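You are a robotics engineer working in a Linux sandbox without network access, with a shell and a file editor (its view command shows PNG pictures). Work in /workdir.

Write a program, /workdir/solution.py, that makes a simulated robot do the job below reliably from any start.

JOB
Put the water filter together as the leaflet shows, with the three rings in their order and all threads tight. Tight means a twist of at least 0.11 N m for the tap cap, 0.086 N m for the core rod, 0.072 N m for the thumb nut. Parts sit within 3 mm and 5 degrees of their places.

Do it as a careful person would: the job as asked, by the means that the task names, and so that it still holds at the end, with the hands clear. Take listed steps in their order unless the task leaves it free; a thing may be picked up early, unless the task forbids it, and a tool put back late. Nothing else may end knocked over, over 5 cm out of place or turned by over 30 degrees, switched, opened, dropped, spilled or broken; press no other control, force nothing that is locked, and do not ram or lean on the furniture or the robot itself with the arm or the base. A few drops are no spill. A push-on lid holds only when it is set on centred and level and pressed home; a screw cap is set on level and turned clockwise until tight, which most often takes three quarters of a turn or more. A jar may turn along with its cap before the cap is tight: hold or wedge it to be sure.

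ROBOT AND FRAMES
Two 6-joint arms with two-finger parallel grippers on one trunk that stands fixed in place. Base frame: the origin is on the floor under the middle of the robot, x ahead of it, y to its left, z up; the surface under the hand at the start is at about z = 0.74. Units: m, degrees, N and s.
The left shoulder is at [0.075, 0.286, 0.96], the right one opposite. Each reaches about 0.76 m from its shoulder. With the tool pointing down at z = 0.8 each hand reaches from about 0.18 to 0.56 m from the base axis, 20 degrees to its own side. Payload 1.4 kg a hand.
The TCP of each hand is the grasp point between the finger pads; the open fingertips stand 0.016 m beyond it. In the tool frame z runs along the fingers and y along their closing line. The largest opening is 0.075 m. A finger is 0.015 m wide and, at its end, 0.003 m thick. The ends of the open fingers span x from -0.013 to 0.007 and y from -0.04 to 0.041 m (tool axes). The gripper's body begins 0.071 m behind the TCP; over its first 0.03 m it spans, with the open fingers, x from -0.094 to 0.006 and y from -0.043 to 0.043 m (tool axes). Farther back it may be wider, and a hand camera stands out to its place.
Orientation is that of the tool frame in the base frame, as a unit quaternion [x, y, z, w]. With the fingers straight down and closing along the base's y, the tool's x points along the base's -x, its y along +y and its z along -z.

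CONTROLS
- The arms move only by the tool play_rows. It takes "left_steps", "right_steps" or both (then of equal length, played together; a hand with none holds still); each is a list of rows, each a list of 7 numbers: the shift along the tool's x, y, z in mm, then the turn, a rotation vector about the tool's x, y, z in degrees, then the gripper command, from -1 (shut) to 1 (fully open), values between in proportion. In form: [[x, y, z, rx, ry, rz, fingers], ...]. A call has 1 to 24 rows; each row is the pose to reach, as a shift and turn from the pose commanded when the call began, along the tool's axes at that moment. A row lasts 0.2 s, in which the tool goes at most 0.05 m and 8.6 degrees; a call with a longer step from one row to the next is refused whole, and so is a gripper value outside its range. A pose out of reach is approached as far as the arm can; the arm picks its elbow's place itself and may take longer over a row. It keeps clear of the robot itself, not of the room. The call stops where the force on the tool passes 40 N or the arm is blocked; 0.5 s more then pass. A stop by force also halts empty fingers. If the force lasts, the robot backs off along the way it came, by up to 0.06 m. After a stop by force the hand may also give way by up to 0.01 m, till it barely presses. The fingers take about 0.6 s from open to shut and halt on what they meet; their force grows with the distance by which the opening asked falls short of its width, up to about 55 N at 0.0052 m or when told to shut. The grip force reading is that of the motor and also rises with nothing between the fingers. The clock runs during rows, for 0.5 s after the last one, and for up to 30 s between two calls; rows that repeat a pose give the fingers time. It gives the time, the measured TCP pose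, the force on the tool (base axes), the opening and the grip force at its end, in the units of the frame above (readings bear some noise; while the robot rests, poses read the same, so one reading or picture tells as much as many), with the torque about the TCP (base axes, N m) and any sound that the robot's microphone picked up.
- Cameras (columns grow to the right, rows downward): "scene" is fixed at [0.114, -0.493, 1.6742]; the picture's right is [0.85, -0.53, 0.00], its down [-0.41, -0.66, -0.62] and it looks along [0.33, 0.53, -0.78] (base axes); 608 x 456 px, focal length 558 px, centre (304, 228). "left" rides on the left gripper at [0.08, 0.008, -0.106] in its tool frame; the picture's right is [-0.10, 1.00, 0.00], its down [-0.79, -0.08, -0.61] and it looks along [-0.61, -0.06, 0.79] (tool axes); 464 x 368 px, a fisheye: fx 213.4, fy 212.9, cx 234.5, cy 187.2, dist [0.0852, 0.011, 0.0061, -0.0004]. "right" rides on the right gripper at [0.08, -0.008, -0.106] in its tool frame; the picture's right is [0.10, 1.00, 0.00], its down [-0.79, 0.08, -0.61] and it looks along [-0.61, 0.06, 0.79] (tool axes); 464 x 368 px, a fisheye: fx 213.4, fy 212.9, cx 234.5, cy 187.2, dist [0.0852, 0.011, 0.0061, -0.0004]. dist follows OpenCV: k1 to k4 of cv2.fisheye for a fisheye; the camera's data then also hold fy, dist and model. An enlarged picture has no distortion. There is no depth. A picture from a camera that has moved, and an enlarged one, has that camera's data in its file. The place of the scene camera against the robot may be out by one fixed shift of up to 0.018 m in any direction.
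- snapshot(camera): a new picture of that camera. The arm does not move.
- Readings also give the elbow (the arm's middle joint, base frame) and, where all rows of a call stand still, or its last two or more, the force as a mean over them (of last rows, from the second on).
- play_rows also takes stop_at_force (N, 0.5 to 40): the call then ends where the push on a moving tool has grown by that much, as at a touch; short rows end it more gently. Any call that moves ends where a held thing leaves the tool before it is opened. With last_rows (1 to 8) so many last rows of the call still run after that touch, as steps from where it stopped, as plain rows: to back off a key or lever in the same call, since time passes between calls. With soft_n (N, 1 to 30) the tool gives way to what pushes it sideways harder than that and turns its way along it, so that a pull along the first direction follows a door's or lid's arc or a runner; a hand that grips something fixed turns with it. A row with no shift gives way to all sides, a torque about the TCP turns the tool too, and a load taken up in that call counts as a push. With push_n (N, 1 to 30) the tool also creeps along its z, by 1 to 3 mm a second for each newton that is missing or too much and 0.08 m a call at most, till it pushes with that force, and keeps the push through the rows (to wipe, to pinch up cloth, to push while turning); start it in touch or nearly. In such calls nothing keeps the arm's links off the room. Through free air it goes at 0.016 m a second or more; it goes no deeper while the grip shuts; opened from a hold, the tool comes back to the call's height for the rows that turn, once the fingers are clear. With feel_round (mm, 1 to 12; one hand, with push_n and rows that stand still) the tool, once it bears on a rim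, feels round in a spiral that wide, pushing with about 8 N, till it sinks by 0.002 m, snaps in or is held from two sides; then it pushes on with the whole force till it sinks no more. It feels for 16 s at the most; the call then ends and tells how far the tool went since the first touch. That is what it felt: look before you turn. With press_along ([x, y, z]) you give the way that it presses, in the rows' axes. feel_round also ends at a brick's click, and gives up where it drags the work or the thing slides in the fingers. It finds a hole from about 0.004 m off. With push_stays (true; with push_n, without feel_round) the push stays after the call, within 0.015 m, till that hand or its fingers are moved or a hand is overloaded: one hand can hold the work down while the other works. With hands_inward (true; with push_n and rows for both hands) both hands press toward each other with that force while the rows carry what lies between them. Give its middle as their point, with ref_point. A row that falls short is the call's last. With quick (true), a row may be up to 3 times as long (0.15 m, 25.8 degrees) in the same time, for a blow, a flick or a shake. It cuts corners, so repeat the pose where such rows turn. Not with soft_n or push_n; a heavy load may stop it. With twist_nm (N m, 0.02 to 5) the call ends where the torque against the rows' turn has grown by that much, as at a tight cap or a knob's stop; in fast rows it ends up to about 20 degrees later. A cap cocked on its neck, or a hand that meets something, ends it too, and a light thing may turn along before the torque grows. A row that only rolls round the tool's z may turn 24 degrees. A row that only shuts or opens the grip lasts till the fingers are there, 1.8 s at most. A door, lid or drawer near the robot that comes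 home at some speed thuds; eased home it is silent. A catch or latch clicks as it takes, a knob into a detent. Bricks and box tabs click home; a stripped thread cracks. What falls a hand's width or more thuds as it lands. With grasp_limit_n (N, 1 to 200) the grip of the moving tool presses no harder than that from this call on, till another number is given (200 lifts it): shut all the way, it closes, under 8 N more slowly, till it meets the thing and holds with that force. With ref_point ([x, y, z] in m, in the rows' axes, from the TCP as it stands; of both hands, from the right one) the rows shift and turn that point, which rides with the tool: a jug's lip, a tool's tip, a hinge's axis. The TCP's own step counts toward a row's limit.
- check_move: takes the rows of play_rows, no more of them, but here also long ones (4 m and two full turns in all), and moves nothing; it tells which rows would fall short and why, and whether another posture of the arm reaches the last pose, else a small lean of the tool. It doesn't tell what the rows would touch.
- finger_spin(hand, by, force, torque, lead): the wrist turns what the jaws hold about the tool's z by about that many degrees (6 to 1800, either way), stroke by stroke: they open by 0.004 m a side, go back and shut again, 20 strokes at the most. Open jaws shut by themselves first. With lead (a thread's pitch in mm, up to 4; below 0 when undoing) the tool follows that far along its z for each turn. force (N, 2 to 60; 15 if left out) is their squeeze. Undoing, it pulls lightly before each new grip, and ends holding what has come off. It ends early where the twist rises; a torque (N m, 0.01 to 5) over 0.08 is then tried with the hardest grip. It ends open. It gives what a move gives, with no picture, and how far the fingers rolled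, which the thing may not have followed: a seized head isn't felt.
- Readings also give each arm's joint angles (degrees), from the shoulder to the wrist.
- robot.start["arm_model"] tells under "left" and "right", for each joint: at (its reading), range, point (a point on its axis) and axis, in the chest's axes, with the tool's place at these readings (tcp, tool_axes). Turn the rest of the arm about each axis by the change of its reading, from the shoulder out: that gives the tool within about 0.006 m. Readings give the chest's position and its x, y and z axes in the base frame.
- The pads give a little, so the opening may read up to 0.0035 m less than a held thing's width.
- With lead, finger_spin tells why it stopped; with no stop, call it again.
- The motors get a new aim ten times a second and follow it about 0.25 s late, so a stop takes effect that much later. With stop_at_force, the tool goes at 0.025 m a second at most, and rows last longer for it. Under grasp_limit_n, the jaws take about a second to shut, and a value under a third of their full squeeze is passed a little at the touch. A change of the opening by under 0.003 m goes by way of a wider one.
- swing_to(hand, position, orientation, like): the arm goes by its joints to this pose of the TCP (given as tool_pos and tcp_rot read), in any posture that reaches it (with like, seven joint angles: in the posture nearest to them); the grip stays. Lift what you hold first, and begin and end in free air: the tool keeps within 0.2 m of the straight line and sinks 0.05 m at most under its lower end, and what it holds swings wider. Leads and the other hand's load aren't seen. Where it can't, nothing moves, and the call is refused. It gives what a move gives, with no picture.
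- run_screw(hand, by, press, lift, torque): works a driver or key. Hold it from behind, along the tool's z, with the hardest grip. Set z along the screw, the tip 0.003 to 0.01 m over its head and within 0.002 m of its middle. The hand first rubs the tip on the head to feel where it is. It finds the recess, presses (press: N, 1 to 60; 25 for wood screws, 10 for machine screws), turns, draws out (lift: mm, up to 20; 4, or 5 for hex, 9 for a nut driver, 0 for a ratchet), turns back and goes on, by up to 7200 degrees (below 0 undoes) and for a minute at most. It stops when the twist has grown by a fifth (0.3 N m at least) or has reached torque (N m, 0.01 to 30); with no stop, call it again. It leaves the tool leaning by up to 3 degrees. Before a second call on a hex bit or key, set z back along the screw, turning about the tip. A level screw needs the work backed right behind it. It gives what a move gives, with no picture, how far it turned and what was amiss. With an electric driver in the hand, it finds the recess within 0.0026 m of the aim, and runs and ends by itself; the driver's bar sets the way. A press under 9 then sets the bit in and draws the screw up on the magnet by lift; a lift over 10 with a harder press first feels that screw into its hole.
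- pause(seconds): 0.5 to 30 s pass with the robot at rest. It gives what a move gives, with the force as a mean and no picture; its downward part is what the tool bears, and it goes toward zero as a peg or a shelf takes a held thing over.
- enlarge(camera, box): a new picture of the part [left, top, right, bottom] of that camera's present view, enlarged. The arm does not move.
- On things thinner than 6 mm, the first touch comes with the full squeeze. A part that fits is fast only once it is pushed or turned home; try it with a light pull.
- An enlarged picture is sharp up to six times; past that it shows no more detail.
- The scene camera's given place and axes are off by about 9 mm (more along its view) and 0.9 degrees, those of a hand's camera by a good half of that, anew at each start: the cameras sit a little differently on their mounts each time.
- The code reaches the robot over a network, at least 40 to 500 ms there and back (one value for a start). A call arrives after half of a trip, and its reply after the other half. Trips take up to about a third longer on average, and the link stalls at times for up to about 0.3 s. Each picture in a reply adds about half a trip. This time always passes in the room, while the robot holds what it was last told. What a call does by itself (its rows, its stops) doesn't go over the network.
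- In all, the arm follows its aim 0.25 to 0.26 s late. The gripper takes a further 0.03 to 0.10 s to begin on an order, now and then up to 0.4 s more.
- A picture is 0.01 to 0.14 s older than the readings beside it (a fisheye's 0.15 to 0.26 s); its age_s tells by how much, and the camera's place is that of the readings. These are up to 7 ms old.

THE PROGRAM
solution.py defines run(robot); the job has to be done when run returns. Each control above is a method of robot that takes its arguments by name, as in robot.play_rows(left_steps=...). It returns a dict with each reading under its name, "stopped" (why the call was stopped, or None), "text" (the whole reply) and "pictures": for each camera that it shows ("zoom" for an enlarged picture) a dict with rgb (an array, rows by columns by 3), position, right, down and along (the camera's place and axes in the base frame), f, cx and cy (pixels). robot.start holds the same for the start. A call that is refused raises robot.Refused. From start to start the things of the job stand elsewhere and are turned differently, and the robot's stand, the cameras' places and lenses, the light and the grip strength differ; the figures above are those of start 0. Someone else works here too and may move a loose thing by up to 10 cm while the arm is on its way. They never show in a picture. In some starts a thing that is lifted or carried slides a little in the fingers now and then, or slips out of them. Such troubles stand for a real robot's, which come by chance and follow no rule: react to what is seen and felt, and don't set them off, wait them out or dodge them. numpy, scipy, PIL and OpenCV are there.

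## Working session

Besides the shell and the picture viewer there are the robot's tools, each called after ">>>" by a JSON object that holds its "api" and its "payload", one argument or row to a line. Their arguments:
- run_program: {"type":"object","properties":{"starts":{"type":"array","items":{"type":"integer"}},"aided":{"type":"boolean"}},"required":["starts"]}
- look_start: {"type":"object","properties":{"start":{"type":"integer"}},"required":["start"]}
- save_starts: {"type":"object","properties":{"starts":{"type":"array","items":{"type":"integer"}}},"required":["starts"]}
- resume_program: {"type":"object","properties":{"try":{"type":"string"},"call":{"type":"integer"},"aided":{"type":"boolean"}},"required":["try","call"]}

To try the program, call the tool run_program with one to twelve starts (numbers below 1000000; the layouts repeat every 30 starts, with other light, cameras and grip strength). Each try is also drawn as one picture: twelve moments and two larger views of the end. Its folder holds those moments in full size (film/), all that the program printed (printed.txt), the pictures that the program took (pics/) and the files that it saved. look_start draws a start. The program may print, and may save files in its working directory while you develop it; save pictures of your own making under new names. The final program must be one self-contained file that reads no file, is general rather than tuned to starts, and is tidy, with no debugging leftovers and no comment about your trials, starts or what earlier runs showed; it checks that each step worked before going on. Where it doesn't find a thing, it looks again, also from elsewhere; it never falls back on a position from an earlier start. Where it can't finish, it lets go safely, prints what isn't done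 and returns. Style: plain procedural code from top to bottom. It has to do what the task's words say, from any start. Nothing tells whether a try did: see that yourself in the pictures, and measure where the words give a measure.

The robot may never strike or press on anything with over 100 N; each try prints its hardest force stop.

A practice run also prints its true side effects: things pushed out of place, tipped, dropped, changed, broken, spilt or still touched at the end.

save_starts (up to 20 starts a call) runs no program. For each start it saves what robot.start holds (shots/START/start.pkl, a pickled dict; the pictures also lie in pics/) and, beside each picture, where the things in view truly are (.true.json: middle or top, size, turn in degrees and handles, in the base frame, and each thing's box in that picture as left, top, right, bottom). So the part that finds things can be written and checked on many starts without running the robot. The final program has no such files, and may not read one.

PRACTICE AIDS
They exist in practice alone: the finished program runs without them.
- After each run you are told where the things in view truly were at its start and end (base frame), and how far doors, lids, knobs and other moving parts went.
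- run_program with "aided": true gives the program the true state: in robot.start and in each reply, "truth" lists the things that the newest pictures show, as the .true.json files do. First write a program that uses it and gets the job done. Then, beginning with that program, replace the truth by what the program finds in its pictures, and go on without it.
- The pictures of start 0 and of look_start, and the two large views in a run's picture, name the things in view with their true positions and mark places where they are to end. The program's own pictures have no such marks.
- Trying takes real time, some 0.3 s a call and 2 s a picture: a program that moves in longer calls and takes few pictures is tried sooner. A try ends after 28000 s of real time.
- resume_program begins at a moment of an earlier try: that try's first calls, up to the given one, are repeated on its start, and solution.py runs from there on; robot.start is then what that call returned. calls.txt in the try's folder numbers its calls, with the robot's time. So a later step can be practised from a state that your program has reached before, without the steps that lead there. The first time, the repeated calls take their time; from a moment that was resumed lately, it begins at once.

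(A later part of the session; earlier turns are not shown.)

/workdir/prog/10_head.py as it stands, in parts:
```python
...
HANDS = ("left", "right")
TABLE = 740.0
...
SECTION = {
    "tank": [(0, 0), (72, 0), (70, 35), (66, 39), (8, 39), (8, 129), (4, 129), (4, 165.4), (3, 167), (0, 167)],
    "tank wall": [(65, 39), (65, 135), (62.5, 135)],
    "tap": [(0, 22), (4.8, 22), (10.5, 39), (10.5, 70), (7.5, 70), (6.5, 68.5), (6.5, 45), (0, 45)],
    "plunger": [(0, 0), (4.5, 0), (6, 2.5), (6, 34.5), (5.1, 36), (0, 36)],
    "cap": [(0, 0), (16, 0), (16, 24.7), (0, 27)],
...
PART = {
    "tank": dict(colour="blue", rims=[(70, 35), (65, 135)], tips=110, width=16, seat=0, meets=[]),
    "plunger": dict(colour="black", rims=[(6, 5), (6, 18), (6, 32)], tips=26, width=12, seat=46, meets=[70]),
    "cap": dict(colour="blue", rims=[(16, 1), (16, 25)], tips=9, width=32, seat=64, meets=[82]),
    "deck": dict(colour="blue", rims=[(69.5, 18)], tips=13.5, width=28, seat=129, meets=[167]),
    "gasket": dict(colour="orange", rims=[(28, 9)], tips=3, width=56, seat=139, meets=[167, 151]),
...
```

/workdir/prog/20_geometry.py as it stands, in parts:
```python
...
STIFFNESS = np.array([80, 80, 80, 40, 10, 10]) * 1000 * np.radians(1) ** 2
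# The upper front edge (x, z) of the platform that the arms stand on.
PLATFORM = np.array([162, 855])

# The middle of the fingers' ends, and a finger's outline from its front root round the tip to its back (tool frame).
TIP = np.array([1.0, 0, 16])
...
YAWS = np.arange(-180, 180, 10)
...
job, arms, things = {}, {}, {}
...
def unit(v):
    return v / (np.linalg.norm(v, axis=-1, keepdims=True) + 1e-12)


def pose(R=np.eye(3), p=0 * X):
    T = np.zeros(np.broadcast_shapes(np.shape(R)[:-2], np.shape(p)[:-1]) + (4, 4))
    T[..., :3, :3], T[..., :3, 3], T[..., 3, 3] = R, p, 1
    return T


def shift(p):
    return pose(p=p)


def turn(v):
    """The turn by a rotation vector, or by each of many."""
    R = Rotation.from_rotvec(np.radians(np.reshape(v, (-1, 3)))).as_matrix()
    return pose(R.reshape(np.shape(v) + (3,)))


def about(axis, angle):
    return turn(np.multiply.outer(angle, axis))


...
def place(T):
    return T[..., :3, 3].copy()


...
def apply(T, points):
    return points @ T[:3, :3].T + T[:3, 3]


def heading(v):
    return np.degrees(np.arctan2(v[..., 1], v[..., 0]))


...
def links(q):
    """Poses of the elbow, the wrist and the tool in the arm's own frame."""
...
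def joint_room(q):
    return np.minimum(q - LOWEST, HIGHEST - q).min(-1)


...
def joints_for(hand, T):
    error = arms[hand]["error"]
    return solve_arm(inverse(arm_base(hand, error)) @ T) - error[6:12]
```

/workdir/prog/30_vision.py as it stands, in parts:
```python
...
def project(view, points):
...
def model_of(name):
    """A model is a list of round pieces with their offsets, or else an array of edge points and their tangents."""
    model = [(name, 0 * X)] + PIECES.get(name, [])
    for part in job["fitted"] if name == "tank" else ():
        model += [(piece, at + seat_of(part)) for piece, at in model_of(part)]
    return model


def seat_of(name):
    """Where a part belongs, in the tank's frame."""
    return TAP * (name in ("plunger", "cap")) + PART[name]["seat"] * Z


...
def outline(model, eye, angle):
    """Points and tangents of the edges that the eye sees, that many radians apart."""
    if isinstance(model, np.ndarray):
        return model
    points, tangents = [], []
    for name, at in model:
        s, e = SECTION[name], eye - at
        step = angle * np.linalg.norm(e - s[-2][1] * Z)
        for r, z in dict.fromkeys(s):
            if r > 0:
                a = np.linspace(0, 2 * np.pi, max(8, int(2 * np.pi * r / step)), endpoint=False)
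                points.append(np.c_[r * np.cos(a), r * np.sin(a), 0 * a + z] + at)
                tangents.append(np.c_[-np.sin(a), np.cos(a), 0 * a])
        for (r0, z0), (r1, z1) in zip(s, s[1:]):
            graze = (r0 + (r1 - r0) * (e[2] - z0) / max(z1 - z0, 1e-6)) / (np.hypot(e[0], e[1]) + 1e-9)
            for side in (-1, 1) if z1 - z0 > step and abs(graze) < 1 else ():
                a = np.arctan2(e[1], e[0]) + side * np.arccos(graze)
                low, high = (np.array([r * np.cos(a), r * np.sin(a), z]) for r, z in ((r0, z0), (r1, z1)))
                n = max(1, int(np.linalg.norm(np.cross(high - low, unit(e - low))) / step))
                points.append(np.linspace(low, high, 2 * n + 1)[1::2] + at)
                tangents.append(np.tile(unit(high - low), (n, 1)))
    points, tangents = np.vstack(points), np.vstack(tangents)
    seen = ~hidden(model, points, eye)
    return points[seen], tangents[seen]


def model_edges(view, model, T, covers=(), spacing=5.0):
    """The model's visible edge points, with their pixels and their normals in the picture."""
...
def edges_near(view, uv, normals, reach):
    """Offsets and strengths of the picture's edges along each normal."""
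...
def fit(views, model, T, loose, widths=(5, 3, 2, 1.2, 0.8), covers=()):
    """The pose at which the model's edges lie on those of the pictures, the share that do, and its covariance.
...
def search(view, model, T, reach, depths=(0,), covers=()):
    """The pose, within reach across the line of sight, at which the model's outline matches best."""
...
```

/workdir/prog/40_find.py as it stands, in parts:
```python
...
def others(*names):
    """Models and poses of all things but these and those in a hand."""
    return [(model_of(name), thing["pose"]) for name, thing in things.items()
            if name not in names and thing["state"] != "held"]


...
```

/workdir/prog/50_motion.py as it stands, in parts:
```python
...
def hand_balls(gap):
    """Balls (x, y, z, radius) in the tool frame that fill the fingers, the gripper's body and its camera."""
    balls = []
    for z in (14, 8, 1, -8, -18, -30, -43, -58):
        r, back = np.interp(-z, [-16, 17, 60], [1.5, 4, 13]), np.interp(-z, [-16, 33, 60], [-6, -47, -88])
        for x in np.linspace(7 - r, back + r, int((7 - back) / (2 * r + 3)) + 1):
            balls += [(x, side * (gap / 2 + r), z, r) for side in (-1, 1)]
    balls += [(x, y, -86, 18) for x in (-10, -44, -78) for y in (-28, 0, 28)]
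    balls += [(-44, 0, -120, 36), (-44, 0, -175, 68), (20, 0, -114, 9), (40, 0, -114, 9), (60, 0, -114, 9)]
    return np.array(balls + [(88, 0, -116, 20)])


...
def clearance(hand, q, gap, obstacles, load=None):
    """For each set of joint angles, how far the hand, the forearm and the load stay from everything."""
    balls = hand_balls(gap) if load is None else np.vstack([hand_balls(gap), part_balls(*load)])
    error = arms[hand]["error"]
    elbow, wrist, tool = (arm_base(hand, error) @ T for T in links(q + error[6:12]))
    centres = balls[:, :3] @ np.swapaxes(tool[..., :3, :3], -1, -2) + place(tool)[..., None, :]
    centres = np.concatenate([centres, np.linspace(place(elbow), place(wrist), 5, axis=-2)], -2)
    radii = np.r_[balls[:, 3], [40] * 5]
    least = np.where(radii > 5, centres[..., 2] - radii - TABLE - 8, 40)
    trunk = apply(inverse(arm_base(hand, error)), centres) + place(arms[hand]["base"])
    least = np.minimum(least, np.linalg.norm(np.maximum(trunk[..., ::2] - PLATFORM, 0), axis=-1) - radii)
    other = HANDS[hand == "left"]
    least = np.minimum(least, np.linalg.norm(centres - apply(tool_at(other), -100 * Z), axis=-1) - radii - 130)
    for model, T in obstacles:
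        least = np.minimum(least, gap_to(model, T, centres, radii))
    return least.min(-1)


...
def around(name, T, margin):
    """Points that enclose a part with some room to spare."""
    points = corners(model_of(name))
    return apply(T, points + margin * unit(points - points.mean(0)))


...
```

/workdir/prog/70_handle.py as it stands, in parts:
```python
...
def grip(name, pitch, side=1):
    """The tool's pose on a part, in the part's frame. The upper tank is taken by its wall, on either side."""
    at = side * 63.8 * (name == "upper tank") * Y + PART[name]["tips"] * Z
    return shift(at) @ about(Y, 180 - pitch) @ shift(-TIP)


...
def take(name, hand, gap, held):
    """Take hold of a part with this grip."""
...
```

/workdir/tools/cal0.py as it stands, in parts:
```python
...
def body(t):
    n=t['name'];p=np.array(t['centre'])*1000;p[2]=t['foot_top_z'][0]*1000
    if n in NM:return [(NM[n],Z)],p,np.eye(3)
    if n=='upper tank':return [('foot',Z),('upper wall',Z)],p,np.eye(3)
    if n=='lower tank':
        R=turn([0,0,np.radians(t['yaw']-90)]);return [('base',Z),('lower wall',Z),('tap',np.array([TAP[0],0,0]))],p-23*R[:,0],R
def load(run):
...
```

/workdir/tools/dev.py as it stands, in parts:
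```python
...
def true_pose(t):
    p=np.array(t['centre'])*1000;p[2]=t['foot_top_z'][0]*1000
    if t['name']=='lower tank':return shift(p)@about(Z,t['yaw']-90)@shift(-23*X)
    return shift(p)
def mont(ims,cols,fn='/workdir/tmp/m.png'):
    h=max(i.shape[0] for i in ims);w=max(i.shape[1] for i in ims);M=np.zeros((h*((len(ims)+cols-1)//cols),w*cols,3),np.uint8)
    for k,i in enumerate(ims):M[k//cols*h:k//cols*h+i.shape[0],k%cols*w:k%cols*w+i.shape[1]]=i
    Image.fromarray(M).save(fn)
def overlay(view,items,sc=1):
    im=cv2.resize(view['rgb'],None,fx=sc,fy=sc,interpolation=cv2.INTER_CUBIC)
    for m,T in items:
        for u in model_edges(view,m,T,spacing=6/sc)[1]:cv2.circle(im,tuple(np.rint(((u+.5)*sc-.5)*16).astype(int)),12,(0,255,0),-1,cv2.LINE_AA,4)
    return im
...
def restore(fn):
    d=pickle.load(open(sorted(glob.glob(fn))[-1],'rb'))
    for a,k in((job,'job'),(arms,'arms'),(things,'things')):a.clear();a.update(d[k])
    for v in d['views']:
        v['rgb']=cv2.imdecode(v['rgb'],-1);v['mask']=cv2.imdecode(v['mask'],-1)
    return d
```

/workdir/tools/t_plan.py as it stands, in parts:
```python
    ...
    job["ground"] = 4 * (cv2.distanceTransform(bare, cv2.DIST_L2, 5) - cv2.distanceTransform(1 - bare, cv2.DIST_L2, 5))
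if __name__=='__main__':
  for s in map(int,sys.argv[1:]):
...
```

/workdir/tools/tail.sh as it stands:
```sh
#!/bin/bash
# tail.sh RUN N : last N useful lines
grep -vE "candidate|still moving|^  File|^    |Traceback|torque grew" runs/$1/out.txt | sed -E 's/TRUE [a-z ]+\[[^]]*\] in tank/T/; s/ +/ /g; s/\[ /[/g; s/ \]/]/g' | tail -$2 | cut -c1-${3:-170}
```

```bash
cd /workdir; cat > tmp/a.py <<'EOF'
import pickle
o=pickle.load(open('runs/019_start0/body.pkl','rb'))
for k in (0,7,37,38,67,68,69,100):print(o[k][:4],o[k][5][:420])
EOF
python tmp/a.py
```

```text
(150, -150, -60, -15) right hand would fall short: row 12, 13, 14, 15, 16, 17, 18, 19, 20, 21, 22, 23, 24 (row 12: the arm would meet the robot's body; short by 0.006 m and 0.0 degrees; no clear posture reaches the last pose from here)
(150, -150, 0, 21) right hand would fall short: row 12, 13, 14, 15, 16, 17, 18, 19, 20, 21, 22, 23, 24 (row 12: the arm would meet the robot's body; short by 0.006 m and 0.0 degrees; no clear posture reaches the last pose from here)
(190, -150, 0, 21) right hand would fall short: row 20, 21, 22, 23, 24 (row 20: the arm would meet the robot's body; short by 0.008 m and 0.0 degrees; no clear posture reaches the last pose from here; it does with the tool turned by [-20.0, 21.0, -8.0] degrees about the base axes)
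(190, -150, 0, 35) right hand would fall short: row 17, 18, 19, 20, 21, 22, 23, 24 (row 17: the arm would meet the robot's body; short by 0.006 m and 0.0 degrees; no clear posture reaches the last pose from here; it does with the tool turned by [0.0, 30.0, 0.0] degrees about the base axes)
(220, -150, 0, 21) right hand would fall short: row 22, 23, 24 (row 22: the arm would meet the robot's body; short by 0.012 m and 0.0 degrees; no clear posture reaches the last pose from here; it does with the tool turned by [-20.0, 21.0, -8.0] degrees about the base axes)
(220, -150, 0, 35) right hand would fall short: row 18, 19, 20, 21, 22, 23, 24 (row 18: the arm would meet the robot's body; short by 0.007 m and 0.0 degrees; no clear posture reaches the last pose from here; it does with the tool turned by [0.0, 30.0, 0.0] degrees about the base axes)
(220, -150, 0, 46) right hand would fall short: row 15, 16, 17, 18, 19, 20, 21, 22, 23, 24 (row 15: the arm would meet the robot's body; short by 0.006 m and 0.0 degrees; no clear posture reaches the last pose from here)
(250, -150, 30, -15) every row is in reach
```

```bash
cd /workdir && cat > tmp/a.py <<'EOF'
exec(open('/workdir/tools/dev.py').read())
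import re
d=restore('runs/019_start0/k*_start.pkl')
o=pickle.load(open('runs/019_start0/body.pkl','rb'))
R=[]
for x,y,yaw,pitch,T,r in o:
    m=re.search(r"\(row (\d+): ([^;]*); short by ([\d.]+) m and ([\d.]+)",r)
    if m and 'body' in m[2] and int(m[1])>1:
        P=shift(1000*float(m[3])*Z)@T[int(m[1])-1];q=joints_for('right',P);e,w,t=(arms['right']['base']@L for L in links(q))
        R.append((x,y,yaw,pitch,P[2,3],float(m[4]),*q[:3],*place(w),*apply(P,np.array([-44,0,-166]))))
R=np.array(R);np.set_printoptions(precision=0,threshold=99999)
print(R[np.argsort(R[:,8])][::2].astype(int))
EOF
python tmp/a.py
```

```text
[[ 190 -150   30  -15  873    0   43   12  120  277  -94 1093  264 -107 1021]
 [ 150 -150   60  -15  877    0   59    8  124  202  -59 1097  192  -75 1025]
 [ 150 -150   30  -15  877    0   49    6  126  235  -93 1097  224 -107 1025]
 [ 150 -150   90  -15  877    0   69    6  126  156  -47 1098  150  -64 1025]
 [ 190  -20    0   46  851    0   81   10  129   99  -30 1071  101  -20  997]
 [ 150 -150    0  -15  877    0   40    1  132  246 -140 1098  235 -150 1025]
 [ 190 -150  130  -15  877    0   70    0  133  138  -74 1099  135  -84 1025]
 [ 220 -150  130  -15  854    0   64    4  134  168  -77 1076  165  -84 1002]
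 [ 190 -150   90    5  877    0   54   -7  135  186 -124 1120  190 -120 1046]
 [ 150 -150   60   21  944    0   58  -32  136  127 -188 1184  140 -165 1114]
 [ 190 -150   30    5  864    0   46   -5  136  211 -139 1107  215 -135 1033]
 [ 190  -20   30   35  860    0   72    0  137  128  -82 1087  138  -49 1021]
 [ 190 -150  130    5  876    0   57  -10  137  170 -129 1119  171 -127 1045]
 [ 220 -150   60    5  811    0   45    7  138  230 -129 1054  234 -124  980]
 [ 220 -150  -60   21  827    0   47    2  138  216 -127 1071  210 -134  997]
 [ 190 -150  130   35  877    0   31   -9  138  234 -191 1112  228 -195 1038]
 [ 150 -150   60    5  877    0   59  -11  138  161 -130 1120  164 -124 1046]
 [ 190 -150  130   21  877    0   43  -12  138  200 -165 1121  201 -164 1047]
 [ 150 -150   30    5  876    0   54  -12  139  172 -140 1119  175 -135 1045]
 [ 200 -440   60    5  876    0  -36  -12  139  215 -415 1119  214 -414 1045]
 [ 190 -150  -60    5  876    0   40  -13  139  205 -174 1119  204 -175 1045]
 [ 150 -150    0    5  876    0   51  -14  140  176 -153 1119  179 -150 1045]
 [ 150 -150  130    5  876    0   67  -15  141  129 -130 1119  131 -127 1045]
 [ 220 -150  130   35  799    0   27    9  141  267 -190 1033  258 -195  960]
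 [ 200 -440  -60   21  899    0  -43  -24  142  172 -406 1139  190 -424 1069]
 [ 280 -150    0   21  793    0   36    8  142  244 -163 1034  261 -150  963]
 [ 190 -150   60   35  942    0   44  -40  143  130 -230 1164  160 -201 1103]
 [ 220 -150  -60    5  811    0   35    1  144  235 -175 1054  234 -175  980]
 [ 150 -150  130   21  877    0   53  -20  144  158 -169 1121  161 -164 1047]
 [ 200 -440   30   35  849    0  -62   -8  144  149 -471 1084  148 -469 1010]
 [ 240  -20   30   46  851    0   66    0  145  143 -107 1055  163  -64  997]
 [ 280 -150   30   21  783    0   34    9  145  242 -174 1023  264 -159  953]
 [ 200 -440   30   21  841    0  -50   -9  145  180 -445 1085  184 -449 1011]
 [ 190  -20   30   46  861    0   77   -4  146  103 -105 1068  113  -64 1007]
 [ 190 -150   60   21  877    0   47  -22  146  163 -185 1117  180 -165 1047]
 [ 250 -150    0   21  793    0   41    4  147  216 -163 1035  231 -150  963]
 [ 150 -150   90   21  877    0   55  -28  148  137 -186 1118  150 -168 1047]
 [ 150 -150    0   35  877    0   78  -25  149   88 -160 1111   90 -150 1038]
 [ 250 -150   30   21  793    0   38    2  150  213 -175 1033  234 -159  963]
 [ 220 -150   60   21  827    0   41   -9  150  191 -182 1067  210 -165  997]
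 [ 190  -20   60   46  875    0   67  -13  151  124 -146 1073  145  -96 1021]
 [ 190 -150   90   35  877    0   34  -28  152  167 -225 1107  190 -209 1038]
 [ 200 -440   90  -15  871    0  -21  -23  152  193 -351 1093  200 -354 1019]
 [ 250 -150    0   35  824    0   48   -8  154  170 -173 1052  190 -150  985]
 [ 220 -150   90   35  831    0   29  -13  154  198 -221 1062  220 -209  992]
 [ 280 -150   30   35  824    0   35   -7  155  194 -204 1046  228 -179  985]
 [ 150 -150   90   35  877    0   45  -40  157  126 -232 1104  150 -209 1038]
 [ 190 -150   90   46  875    0   25  -32  157  163 -251 1089  189 -238 1021]
 [ 190 -150    0   46  850    0   74  -21  158   95 -168 1068  101 -150  996]
 [ 220 -150   90   46  836    0   20  -14  158  196 -248 1052  219 -238  982]
 [ 250 -150   30   35  824    0   40  -14  160  166 -207 1046  198 -179  985]
 [ 220 -150   60   35  836    0   37  -23  161  158 -225 1059  190 -201  997]
 [ 280 -150   30   46  850    0   36  -20  163  160 -226 1048  203 -194  996]
 [ 250 -440  -60   46  846    0  -23  -25  165  162 -344 1050  205 -363  992]
 [ 220 -150   60   46  851    0   32  -35  168  133 -253 1052  175 -226  997]]
```

```bash
cd /workdir && cat >> tmp/a.py <<'EOF'
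print('----')
rows=[]
for x,y,yaw,pitch,T,r in o:
    m=re.search(r"\(row (\d+): ([^;]*); short by ([\d.]+) m and ([\d.]+)",r)
    n=int(m[1])-1 if m else 24
    for k in range(24):
        c=apply(T[k],np.array([88,0,-116]));rr=np.hypot(c[0]-60,c[1]+300)
        if k<n and rr<125:rows.append((rr,c[2],1))
        if k==n and 'body' in m[2] and rr<125 and c[2]>878 and T[k][2,3]>880 or (k==n and 'body' in m[2] and x>200 and c[2]>878):rows.append((rr,c[2],0));print(x,y,yaw,pitch,T[k][2,3],round(rr),round(c[2]))
rows=np.array(rows);ok=rows[rows[:,2]==1]
for z in range(870,1060,15):
    s=ok[(ok[:,1]>=z)&(ok[:,1]<z+15)];print(z,len(s) and s[:,0].min().round())
EOF
python tmp/a.py | sed -n '/----/,$p'
```

```text
----
150 -150 30 35 970.0 86 1015
150 -150 30 46 970.0 85 987
150 -150 60 21 934.0 51 1011
150 -150 60 35 970.0 36 1015
150 -150 60 46 970.0 30 987
190 -150 30 35 934.0 81 979
190 -150 30 46 970.0 78 987
190 -150 60 35 934.0 68 979
190 -150 60 46 970.0 63 987
220 -150 -60 5 808.0 260 916
220 -150 -60 21 817.0 275 894
220 -150 30 35 916.0 90 961
220 -150 30 46 970.0 85 987
220 -150 60 5 799.0 129 907
220 -150 60 21 817.0 107 894
220 -150 90 5 817.0 168 925
220 -150 90 21 817.0 162 894
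220 -150 130 -15 844.0 223 979
220 -150 130 5 835.0 235 943
220 -150 130 21 817.0 246 894
250 -150 130 -15 826.0 250 961
250 -150 130 5 799.0 264 907
200 -440 -60 21 889.0 85 966
200 -440 -60 35 943.0 73 988
200 -440 -60 46 970.0 69 987
870 91.0
885 90.0
900 90.0
915 90.0
930 90.0
945 80.0
960 80.0
975 68.0
990 68.0
1005 51.0
1020 51.0
1035 51.0
1050 77.0
```

```bash
cd /workdir && python - <<'EOF'
import re
s=open('prog/50_motion.py').read()
s=s.replace("np.interp(-z, [-16, 33, 60], [-6, -47, -88])","np.interp(-z, [-16, 62], [-8, -94])")
s=s.replace("""    other = HANDS[hand == "left"]
""","""    post = trunk - place(arms[hand]["base"])
    post = np.stack([np.hypot(post[..., 0], post[..., 1]), post[..., 2]], -1)
    least = np.minimum(least, np.linalg.norm(np.maximum(post - POST, 0), axis=-1) - radii)
    other = HANDS[hand == "left"]
""")
open('prog/50_motion.py','w').write(s)
s=open('prog/20_geometry.py').read()
s=s.replace("""PLATFORM = np.array([162, 855])
""","""PLATFORM = np.array([162, 855])
POST = np.array([76, 45])
""").replace("of the platform that the arms stand on.","of the platform that the arms stand on, and the radius and top of an arm's post.")
open('prog/20_geometry.py','w').write(s)
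EOF
cat > tmp/a.py <<'EOF'
exec(open('/workdir/tools/dev.py').read())
d=restore('runs/015_start18/k*_carried.pkl')
for n in list(things):
    if n!='tank':del things[n]
def span(hand,name,pitch,tips,z,margin,lift=0):
    PART[name]['tips']=tips
    poses=shift(apply(things['tank']['pose'],seat_of(name)+z*Z))@about(Z,YAWS)@grip(name,pitch)
    q=joints_for(hand,poses)
    obst=[([('tank',0*X),('tank wall',0*X)],things['tank']['pose'])] if name=='cap' else []
    ok=(joint_room(q)>4)&(clearance(hand,q,PART[name]['width']+12,obst)>margin)
    best=(0,0);run=0
    for k,o in enumerate(ok):
        run=run+1 if o else 0
        best=max(best,(run,k))
    return f"{max(best[0]-1,0)*10:3d}"
for y in(-130,-30,40):
  for x in(340,360,380,400):
    at=np.array([x,y,TABLE]);h0=heading(place(arms['right']['base'])-at)
    line=f"{x} {y} cap:"
    for off in(-30,0,30,50):
        things['tank']['pose']=shift(at)@about(Z,h0+off)
        line+=' |'+' '.join(span('right','cap',p,15,0,5) for p in(28,32,35))
    line+='  rod '+' '.join(span('right','rod',p,44,8,5) for p in(5,13,21,28))+'  nut '+' '.join(span('right','nut',p,7,8,5) for p in(5,13,21,28,35))
    print(line)
EOF
python tmp/a.py
```

```text
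340 -130 cap: | 60  80  70 | 10  50  50 | 60  70  70 | 60 110 110  rod 230 210 210 200  nut 230 210 180 180 160
360 -130 cap: | 60 130 130 | 10  60  60 | 60 130 130 | 60 110 110  rod 220 220 200 200  nut 220 200 180 180 160
380 -130 cap: | 60 130 130 | 60 160 170 | 60 130 140 | 60 110 120  rod 220 220 200 190  nut 220 190 180 170 160
400 -130 cap: | 50 130 130 | 50 170 170 | 50 140 140 | 50 120 120  rod 220 220 200 190  nut 220 170 170 160 160
340 -30 cap: | 50 140 140 | 50 170 170 | 50 140 140 | 50 120 110  rod 230 210 190 190  nut 170 170 170 160 150
360 -30 cap: | 60 130 140 | 60 160 170 | 60 140 140 | 60 120 110  rod 230 210 190 180  nut   0 150 150 150 150
380 -30 cap: | 60 130 130 | 60 160 160 | 60 140 140 | 60 110 110  rod 220 200 180 170  nut   0 130 140 140 150
400 -30 cap: | 60 140 130 | 60 160 160 | 60 140 130 | 60 110 110  rod 220 180 170 160  nut   0 100 140 140 140
340 40 cap: | 60 130 130 | 60 160 160 | 60 140 140 | 60 120 110  rod   0 160 160 160  nut   0  80 130 140 140
360 40 cap: | 60 140 140 | 60 160 160 | 60 140 140 | 60 110 110  rod   0 140 160 160  nut   0  40 120 130 140
380 40 cap: | 50 140 140 | 50 170 170 | 50 150 140 | 50 120 120  rod   0 110 140 150  nut   0   0 100 120 130
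400 40 cap: | 50 140 140 | 50 170 170 | 50 150 140 | 50 120 120  rod   0  50 130 130  nut   0   0  90 110 130
```

```bash
cd /workdir && tools/tail.sh 015_start2 20 200; ls runs/015_start2 | grep -E "cap"; cat > tmp/a.py <<'EOF'
exec(open('/workdir/tools/dev.py').read())
ims=[]
for f in ('runs/015_start2/k*_stuck_cap.pkl','runs/015_start18/k*_stuck_rod.pkl'):
    d=restore(f);ims+=[v['rgb'] for v in d['views']]
for f in sorted(glob.glob('runs/015_start2/k*_line_cap.pkl')):
    d=restore(f);ims.append(overlay(d['views'][1],[(model_of('cap'),d['T']),(model_of('tank'),d['tank'])]))
mont(ims,3)
EOF
python tmp/a.py
```

```text
[104 137] DONE T [108.6 -0.8 46.] yaw -97.0 tilt 0 tankyaw -44.0
[104 137] grip cap 4.22 right 51 pitch, yaw, side, ahead 35 0 1 1.84
[107 141] sight cap [-2.2 0. 2.6] [-0. -0.4] 0.73 0.95
[108 143] creep [0.5 1.5 12.1] [0.2 0.6 1.8]
[110 145] creep [0.2 0.6 25.8] [-1.3 1.6 -0.8] [-0. 0.2 -0.2]
[111 147] shut cap 31.0 19.5 T [75.5 495.5 0.] yaw -101.0 tilt 0 tankyaw -44.0
[116 153] line up cap in hand [-1.4 -2.2 0.8] [2.1 -1.1] 0.59 tank [1.8 1. 1.6] [0. -0.4] 0.57
[116 153] seen in tank [108.8 -2.7 102.4] T [105.7 -3.6 100.] yaw -51.0 tilt 1 tankyaw -44.0
[117 155] creep [-2.9 0.9 15.6] [-0.8 -0.1 -0.3]
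[120 155] line up cap in hand [-0.2 -0.1 0.1] [0.2 -0.2] 0.61 tank [1.9 0.3 1.4] [-0. -0.2] 0.6
[120 155] seen in tank [106.6 -1.1 86.6] T [102.9 -2.1 84.] yaw -51.0 tilt 1 tankyaw -44.0
[121 156] creep [0. 1.5 0.6] [-0.3 0.7 -0.1]
[122 158] entered [109.6 1.2 72.7] T [105.8 0.7 69.] yaw -51.0 tilt 2 tankyaw -44.0
[123 159] lowered [105.1 -0. 72.1] T [102.2 0. 69.] yaw -51.0 tilt 1 tankyaw -44.0
[124 163] wiggled 2 [105.6 0.2 71.9] T [102.2 0. 69.] yaw -51.0 tilt 1 tankyaw -44.0
[125 167] wiggled 3.5 [106.7 1.3 71.9] T [102.9 0.7 69.] yaw -51.0 tilt 1 tankyaw -44.0
[126 171] wiggled 5 [105.6 1.7 72.1] T [102.2 1.4 69.] yaw -51.0 tilt 1 tankyaw -44.0
RuntimeError: the cap does not go into its place

[129 171] real 412.85 cpu 28.84
k0107_sight_cap.pkl
k0116_line_cap.pkl
k0120_line_cap.pkl
k0129_stuck_cap.pkl
```

View /workdir/tmp/m.png

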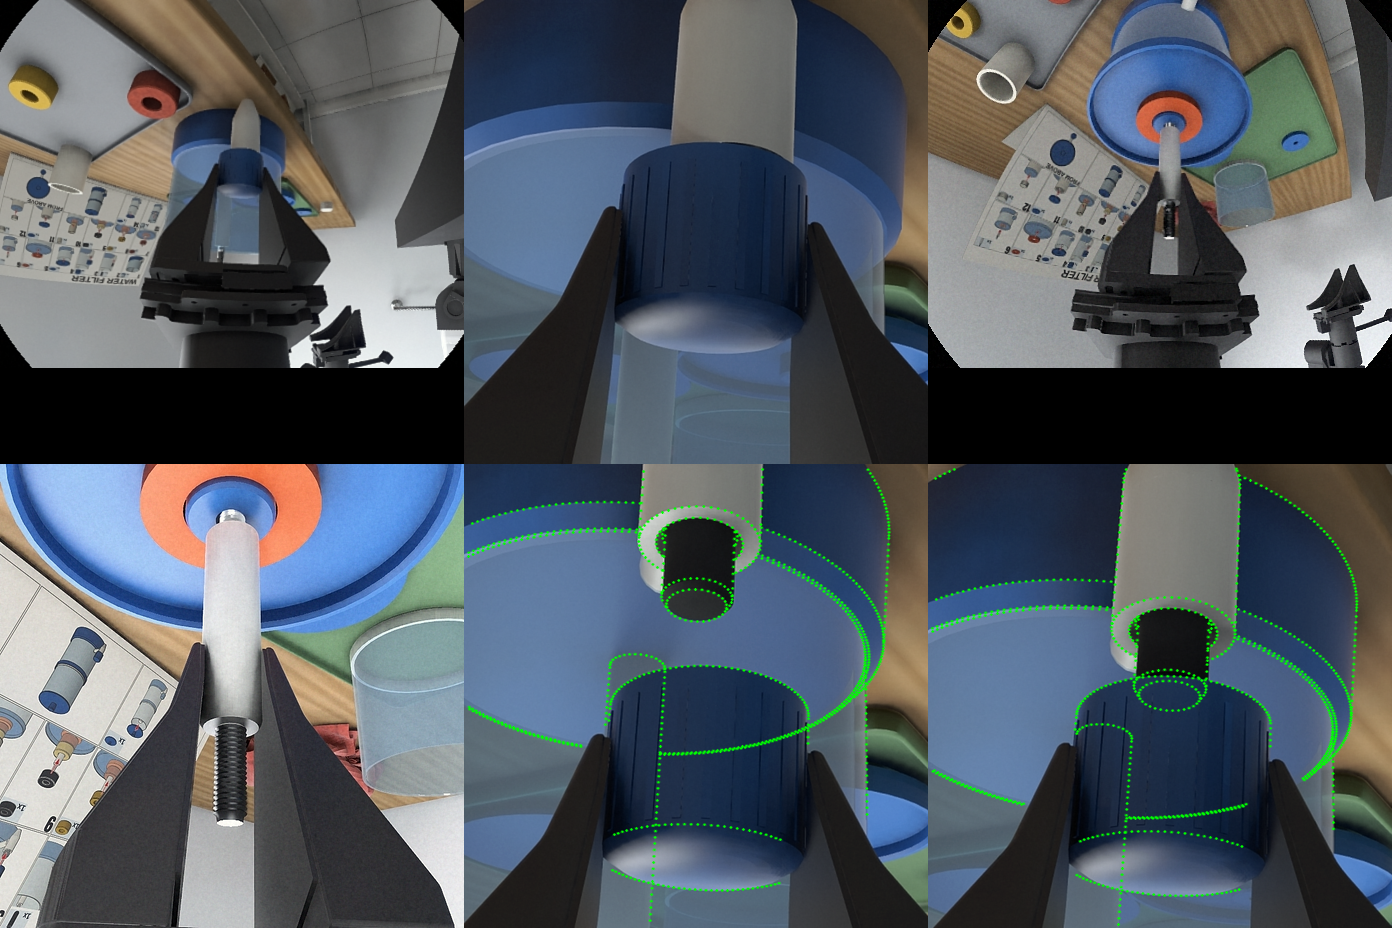

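```bash
cd /workdir && cat > tmp/a.py <<'EOF'
exec(open('/workdir/tools/dev.py').read())
ims=[]
for f,n in (('runs/015_start2/k*_line_cap.pkl','cap'),('runs/015_start18/k*_sight_cap.pkl','cap'),('runs/015_start13/k*_line_cap.pkl','cap'),('runs/015_start18/k0204_line_rod.pkl','stud'),('runs/015_start18/k0204_line_rod.pkl','rod'),('runs/015_start18/k0068_line_plunger.pkl','plunger')):
    d=restore(f);v=d['views'][-1]
    P={'stud':lambda:apply(d['tank'],np.array([[9,9,150],[-9,-9,150],[9,-9,182],[-9,9,182.]])),'rod':lambda:apply(d['T'],np.array([[9,9,55],[-9,-9,55],[9,-9,88],[-9,9,88.]])),'plunger':lambda:apply(d['T'],np.array([[9,9,-20],[-9,-9,-20],[9,-9,38],[-9,9,38.]]))}.get(n,lambda:around(n,d['T'],2))()
    uv=project(v,P);c=(uv.min(0)+uv.max(0))/2;h=np.ptp(uv,axis=0).max()/2
    ims.append(cv2.resize(cv2.getRectSubPix(v['rgb'],(int(2*h),int(2*h)),tuple(c)),(460,460),interpolation=cv2.INTER_CUBIC)[::-1,::-1])
mont([(255*(i/255)**0.7).astype(np.uint8) for i in ims],3)
EOF
python tmp/a.py
```

```text
(no output)
```

View /workdir/tmp/m.png

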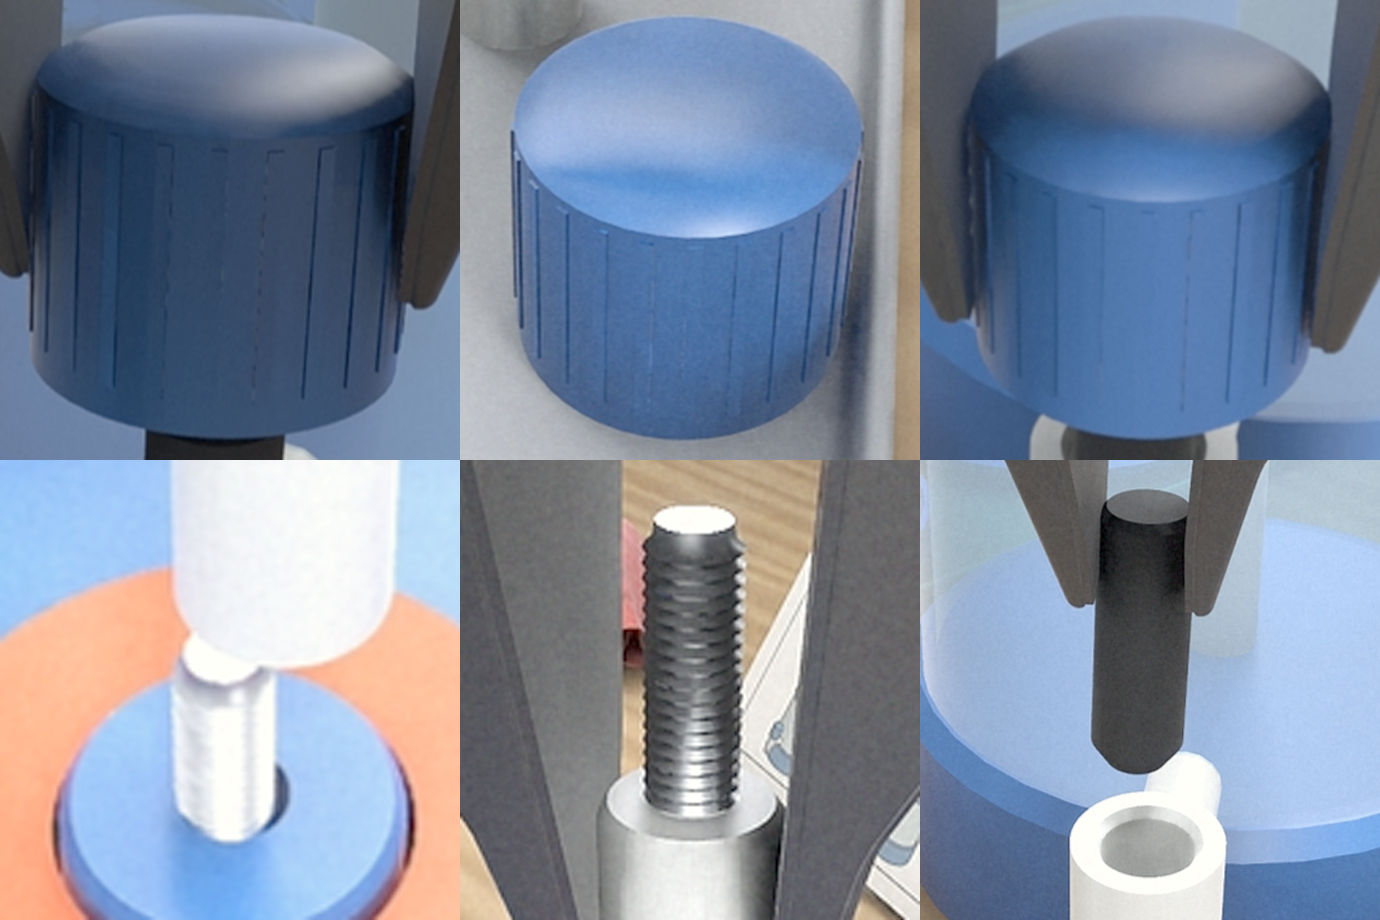

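```bash
cd /workdir && cat > tools/refine.py <<'EOF'
# refine.py PART RUNGLOB [section] : bias of line-up vs truth, then bundle-refine the section with truth as depth prior
exec(open('/workdir/tools/dev.py').read())
def data(name,runs):
    out=[]
    for f in sorted(sum((glob.glob(f"/workdir/runs/{r}/k*_line_{name.replace(' ','_')}.pkl") for r in runs.split(',')),[])):
        d=restore(f);t=d['truth'][name];k=true_pose(d['truth']['tank'])
        if t['tilt']>8 or d['truth']['tank']['tilt']>0:continue
        cov=[(model_of(name),d['T'])]+others('tank')
        tank,sc,_=fit(d['views'],model_of('tank'),d['tank'],(5,1,3),(1.2,0.8),cov)
        mid=np.array(t['centre'])*1000;ax=seat_of(name)*[1,1,0]
        ref=apply(k,ax)
        for n in(['plunger'] if ax[0] else ['rod']):
            if n in job['fitted']:ref=place(true_pose(d['truth'][n]))*[1,1,0]+740*Z
        rel=k[:3,:3].T@(mid-ref)+ax
        out.append(dict(f=f,view=d['views'][-1],T=d['T'],tank=tank,want=apply(tank,rel),rel=rel,h=t['size'][2]*500,sc=sc))
    return out
def report(name,D,each=False):
    E=[]
    for e in D:
        e['T'],s,_=fit([e['view']],model_of(name),e['T'],(3,3,0.01),(2,1.2,0.8,0.8))
        err=apply(e['T'],e['h']*Z)-e['want'];ray=unit(e['want']-place(e['view']['pose']));fw=unit(ray*[1,1,0])
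        E.append([err@fw,err@np.cross(Z,fw),err[2],np.degrees(np.arcsin(-ray[2])),s,e['sc']])
        if each:print('  ',e['f'][14:38],np.array(E[-1]))
    print(name,len(E),'fwd,side,z,elev,score mean',np.mean(E,0),'sd',np.std(E,0)[:3])
def bundle(name,D,piece,iters=5):
    S0=np.array(SECTION[piece],float)
    for it in range(iters):
        S=np.array(SECTION[piece],float);n=S.size;key=[next(j for j in range(len(S)) if (S0[j]==S0[i]).all()) for i in range(len(S))]
        pw=np.where(np.c_[S0[:,0]==0,(S0[:,1]==0)|(S0[:,0]==0)],1e9,1/0.5**2).ravel();HH=np.diag(pw);bb=pw*(S0-S).ravel();keepers=[]
        for e in D:
            v,T=e['view'],e['T'];p,uv,nn=model_edges(v,model_of(name),T,(),4);where,st=edges_near(v,uv,nn,5)
            w=apply(T,p);al=(project(v,w+0.01*np.eye(4,3)[:,None])*nn).sum(2);sl=100*(al[:3]-al[3]).T
            J=np.c_[sl,np.radians(np.cross(w-place(T),sl))];like=st*np.exp(-0.5*(where/1.2)**2);tot=like.sum(1);wt=tot/(tot+0.25)/1.5**2;res=(like*where).sum(1)/(tot+1e-9)
            rz=np.c_[np.hypot(p[:,0],p[:,1]),p[:,2]];a=S[:-1];ab=np.diff(S,axis=0);t=np.clip(((rz[:,None]-a)*ab).sum(2)/(ab**2).sum(1),0,1);dist=np.linalg.norm(a+t[...,None]*ab-rz[:,None],axis=2);k=dist.argmin(1);i=np.arange(len(k));t=t[i,k];on=dist[i,k]<0.01
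            g=np.c_[(sl*(unit(p*[1,1,0])@T[:3,:3].T)).sum(1),sl@T[:3,2]]*on[:,None];G=np.zeros((len(p),len(S),2));np.add.at(G,(i,np.take(key,k)),g*(1-t)[:,None]);np.add.at(G,(i,np.take(key,k+1)),g*t[:,None]);G=G.reshape(len(p),-1)
            mid=apply(T,e['h']*Z);P=np.c_[np.eye(3),np.radians(np.cross(np.eye(3),mid-place(T)).T)];m=e['want']-mid;pk=1/0.3**2/(1+m@m/9)
            A=J.T@(J*wt[:,None])+P.T@P*pk+np.diag([0,0,0,.1,.1,1e3]);B=J.T@(G*wt[:,None]);ba=J.T@(wt*res)+P.T@m*pk;Ai=np.linalg.inv(A)
            HH+=G.T@(G*wt[:,None])-B.T@Ai@B;bb+=G.T@(wt*res)-B.T@Ai@ba;keepers.append((e,Ai,B,ba))
        ds=np.linalg.solve(HH,bb)
        for e,Ai,B,ba in keepers:
            s=Ai@(ba-B@ds);e['T']=pose((turn(s[3:])@e['T'])[:3,:3],place(e['T'])+s[:3])
        S=(S+ds.reshape(-1,2))[key]
        for i in range(len(S)-1):
            if S0[i,1]==S0[i+1,1]:S[i,1]=S[i+1,1]=np.average(S[i:i+2,1],weights=S[i:i+2,0]+1e-9)
        SECTION[piece]=[tuple(x) for x in S[key].round(2).tolist()]
    print(piece,SECTION[piece])
if __name__=='__main__':
    for name in sys.argv[1].split(','):
        if len(sys.argv)>3:SECTION[name]=eval(sys.argv[3])
        D=data(name,sys.argv[2]);report(name,D)
        for piece,_ in model_of(name):bundle(name,D,piece)
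        report(name,D,os.environ.get('EACH'))
EOF
EACH=1 python tools/refine.py cap,plunger '015*,009*,014*'; python tools/refine.py deck,gasket '015*'; EACH=1 python tools/refine.py rod '015*' '[(0,0),(8,0),(8,61.5),(7.2,63),(4,63),(4,84.4),(3.1,86),(0,86)]'
```

```text
cap 14 fwd,side,z,elev,score mean [-1.87  0.4   1.28 32.41  0.62  0.59] sd [1.15 0.39 0.63]
cap [(-0.0, -0.0), (16.13, -0.0), (15.72, 25.34), (0.0, 27.0)]
   009_start12/k0108_line_c [ 0.01  0.05 -0.5  35.63  0.67  0.58]
   009_start12/k0112_line_c [-0.41  0.29 -0.58 36.09  0.55  0.61]
   009_start17/k0111_line_c [-0.09  0.9  -0.06 33.87  0.72  0.57]
   009_start17/k0114_line_c [ 0.13  0.77  0.05 34.16  0.72  0.55]
   015_start1/k0101_line_ca [ 0.68  0.97 -1.08 34.41  0.61  0.6 ]
   015_start1/k0104_line_ca [ 0.11  0.27 -0.44 34.06  0.61  0.59]
   015_start10/k0084_line_c [ 0.62  0.25 -0.03 35.06  0.66  0.57]
   015_start10/k0088_line_c [ 0.33 -0.26 -0.51 35.3   0.67  0.61]
   015_start13/k0086_line_c [-0.51 -0.23  0.21 33.17  0.69  0.6 ]
   015_start13/k0089_line_c [ 0.36 -0.15  0.12 34.25  0.71  0.56]
   015_start18/k0091_line_c [ 0.51  0.62 -0.56 32.19  0.72  0.6 ]
   015_start18/k0095_line_c [ 0.01  0.56 -0.12 33.33  0.68  0.62]
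   015_start2/k0116_line_ca [-1.73  0.49  1.57 20.25  0.62  0.57]
   015_start2/k0120_line_ca [-1.81  0.47  0.6  21.92  0.64  0.6 ]
cap 14 fwd,side,z,elev,score mean [-0.13  0.36 -0.09 32.41  0.66  0.59] sd [0.75 0.39 0.62]
plunger 14 fwd,side,z,elev,score mean [ 0.76 -0.16 -0.19 46.54  0.68  0.59] sd [0.72 0.28 0.56]
plunger [(-0.0, 0.0), (3.65, 0.0), (5.98, 3.09), (6.01, 34.67), (5.17, 35.93), (-0.0, 35.93)]
   009_start12/k0081_line_p [ 0.23 -0.32 -0.35 39.42  0.76  0.58]
   009_start12/k0085_line_p [ 1.15  0.36 -0.71 40.62  0.75  0.62]
   009_start17/k0085_line_p [ 0.99 -0.35 -0.43 54.03  0.69  0.59]
   009_start17/k0088_line_p [ 0.5  -0.1  -0.55 53.03  0.74  0.59]
   015_start1/k0080_line_pl [ 1.04 -0.22  0.61 62.15  0.71  0.54]
   015_start1/k0083_line_pl [ 0.05 -0.23  0.2  62.37  0.65  0.54]
   015_start10/k0063_line_p [-0.85 -0.14  0.73 62.9   0.71  0.55]
   015_start10/k0066_line_p [-0.43 -0.42  0.4  63.34  0.71  0.55]
   015_start13/k0063_line_p [ 0.53  0.45 -0.56 37.52  0.75  0.57]
   015_start13/k0066_line_p [ 1.06  0.11 -0.28 38.59  0.71  0.62]
   015_start18/k0068_line_p [-1.06 -0.17  0.5  30.34  0.79  0.61]
   015_start18/k0072_line_p [-0.45 -0.36  0.76 30.89  0.79  0.62]
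   015_start2/k0092_line_pl [-0.1  -0.6  -0.4  38.27  0.75  0.63]
   015_start2/k0096_line_pl [-0.35 -0.24  0.23 38.16  0.73  0.62]
plunger 14 fwd,side,z,elev,score mean [ 0.16 -0.16  0.01 46.54  0.73  0.59] sd [0.71 0.28 0.51]
deck 2 fwd,side,z,elev,score mean [-1.05  0.08 -0.47 34.59  0.76  0.59] sd [0.   0.   0.06]
deck [(4.5, 0.0), (60.0, 0.0), (61.0, 5.74), (69.8, 5.74), (69.81, 17.67), (67.54, 17.67), (65.98, 9.6), (14.21, 9.6), (14.13, 20.24), (13.02, 21.72), (4.43, 21.72), (4.5, 0.0)]
deck 2 fwd,side,z,elev,score mean [-0.47  0.08 -0.46 34.59  0.78  0.59] sd [0.   0.   0.06]
gasket 2 fwd,side,z,elev,score mean [-1.21  0.59  0.66 34.05  0.95  0.71] sd [0.25 0.21 0.02]
gasket [(14.78, -0.0), (28.22, -0.0), (28.23, 9.12), (14.76, 9.12), (14.78, -0.0)]
gasket 2 fwd,side,z,elev,score mean [-0.13  0.59 -0.15 34.05  0.96  0.71] sd [0.26 0.21 0.01]
rod 2 fwd,side,z,elev,score mean [ 2.24  1.1  -0.15 34.45  0.62  0.75] sd [0.62 0.17 0.82]
rod [(-0.0, 0.0), (8.03, 0.0), (8.11, 62.48), (6.43, 63.36), (3.99, 63.36), (3.53, 84.62), (3.04, 86.11), (-0.0, 86.11)]
   015_start18/k0204_line_r [ 0.62  0.92  0.15 35.65  0.74  0.75]
   015_start18/k0208_line_r [ 0.98  1.28  0.83 33.25  0.68  0.75]
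rod 2 fwd,side,z,elev,score mean [ 0.8   1.1   0.49 34.45  0.71  0.75] sd [0.18 0.18 0.34]
```

```bash
cd /workdir && python - <<'EOF'
s=open('prog/30_vision.py').read()
a=s.index("        s, e = SECTION[name], eye - at");b=s.index("        for (r0, z0), (r1, z1) in zip(s, s[1:]):\n            graze")
s=s[:a]+'''        s, e = SECTION[name], eye - at
        step = angle * np.linalg.norm(e - s[-2][1] * Z)
        slopes = np.pad(unit(np.diff(s, axis=0)), ((1, 1), (0, 0)))
        for (r, z), before, after in zip(dict.fromkeys(s), slopes, slopes[1:]):
            a = np.linspace(0, 2 * np.pi, max(8, int(2 * np.pi * r / step)) * (r > 0), endpoint=False)
            if before @ after > 0.95:
                out = e[0] * np.cos(a) + e[1] * np.sin(a) - r
                a = a[np.prod([out * dz - (e[2] - z) * dr for dr, dz in (before, after)], 0) < 0]
            points.append(np.c_[r * np.cos(a), r * np.sin(a), 0 * a + z] + at)
            tangents.append(np.c_[-np.sin(a), np.cos(a), 0 * a])
'''+s[b:]
s=s.replace('"""Points and tangents of the edges that the eye sees, that many radians apart."""','"""Points and tangents of the edges that the eye sees, that many radians apart; gentle bends show none."""')
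open('prog/30_vision.py','w').write(s)
EOF
EACH=1 python tools/refine.py cap '015*,009*,014*' '[(0,0),(16,0),(16,1.5),(16.3,3),(16.3,22.5),(16,24.3),(10,26),(0,27)]'
```

```text
cap 14 fwd,side,z,elev,score mean [-2.81  0.4   2.11 32.41  0.51  0.59] sd [1.4  0.4  0.64]
cap [(0.0, -0.0), (16.12, -0.0), (16.08, 1.55), (16.32, 3.33), (16.57, 22.5), (15.71, 25.35), (10.0, 26.0), (0.0, 27.0)]
   009_start12/k0108_line_c [-0.    0.07 -0.49 35.63  0.66  0.57]
   009_start12/k0112_line_c [-0.43  0.3  -0.57 36.09  0.53  0.61]
   009_start17/k0111_line_c [-0.15  0.86 -0.02 33.87  0.74  0.56]
   009_start17/k0114_line_c [ 0.04  0.79  0.11 34.16  0.74  0.55]
   015_start1/k0101_line_ca [ 0.62  0.97 -1.04 34.41  0.61  0.6 ]
   015_start1/k0104_line_ca [ 0.04  0.27 -0.4  34.06  0.62  0.59]
   015_start10/k0084_line_c [ 0.63  0.23 -0.04 35.06  0.66  0.57]
   015_start10/k0088_line_c [ 0.32 -0.27 -0.51 35.3   0.67  0.61]
   015_start13/k0086_line_c [-0.53 -0.23  0.22 33.17  0.69  0.6 ]
   015_start13/k0089_line_c [ 0.35 -0.15  0.13 34.25  0.71  0.56]
   015_start18/k0091_line_c [ 0.4   0.61 -0.49 32.19  0.71  0.6 ]
   015_start18/k0095_line_c [-0.03  0.54 -0.1  33.33  0.66  0.62]
   015_start2/k0116_line_ca [-1.6   0.46  1.51 20.25  0.61  0.57]
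   015_start2/k0120_line_ca [-1.67  0.43  0.53 21.92  0.64  0.6 ]
cap 14 fwd,side,z,elev,score mean [-0.14  0.35 -0.08 32.41  0.66  0.59] sd [0.69 0.38 0.59]
```

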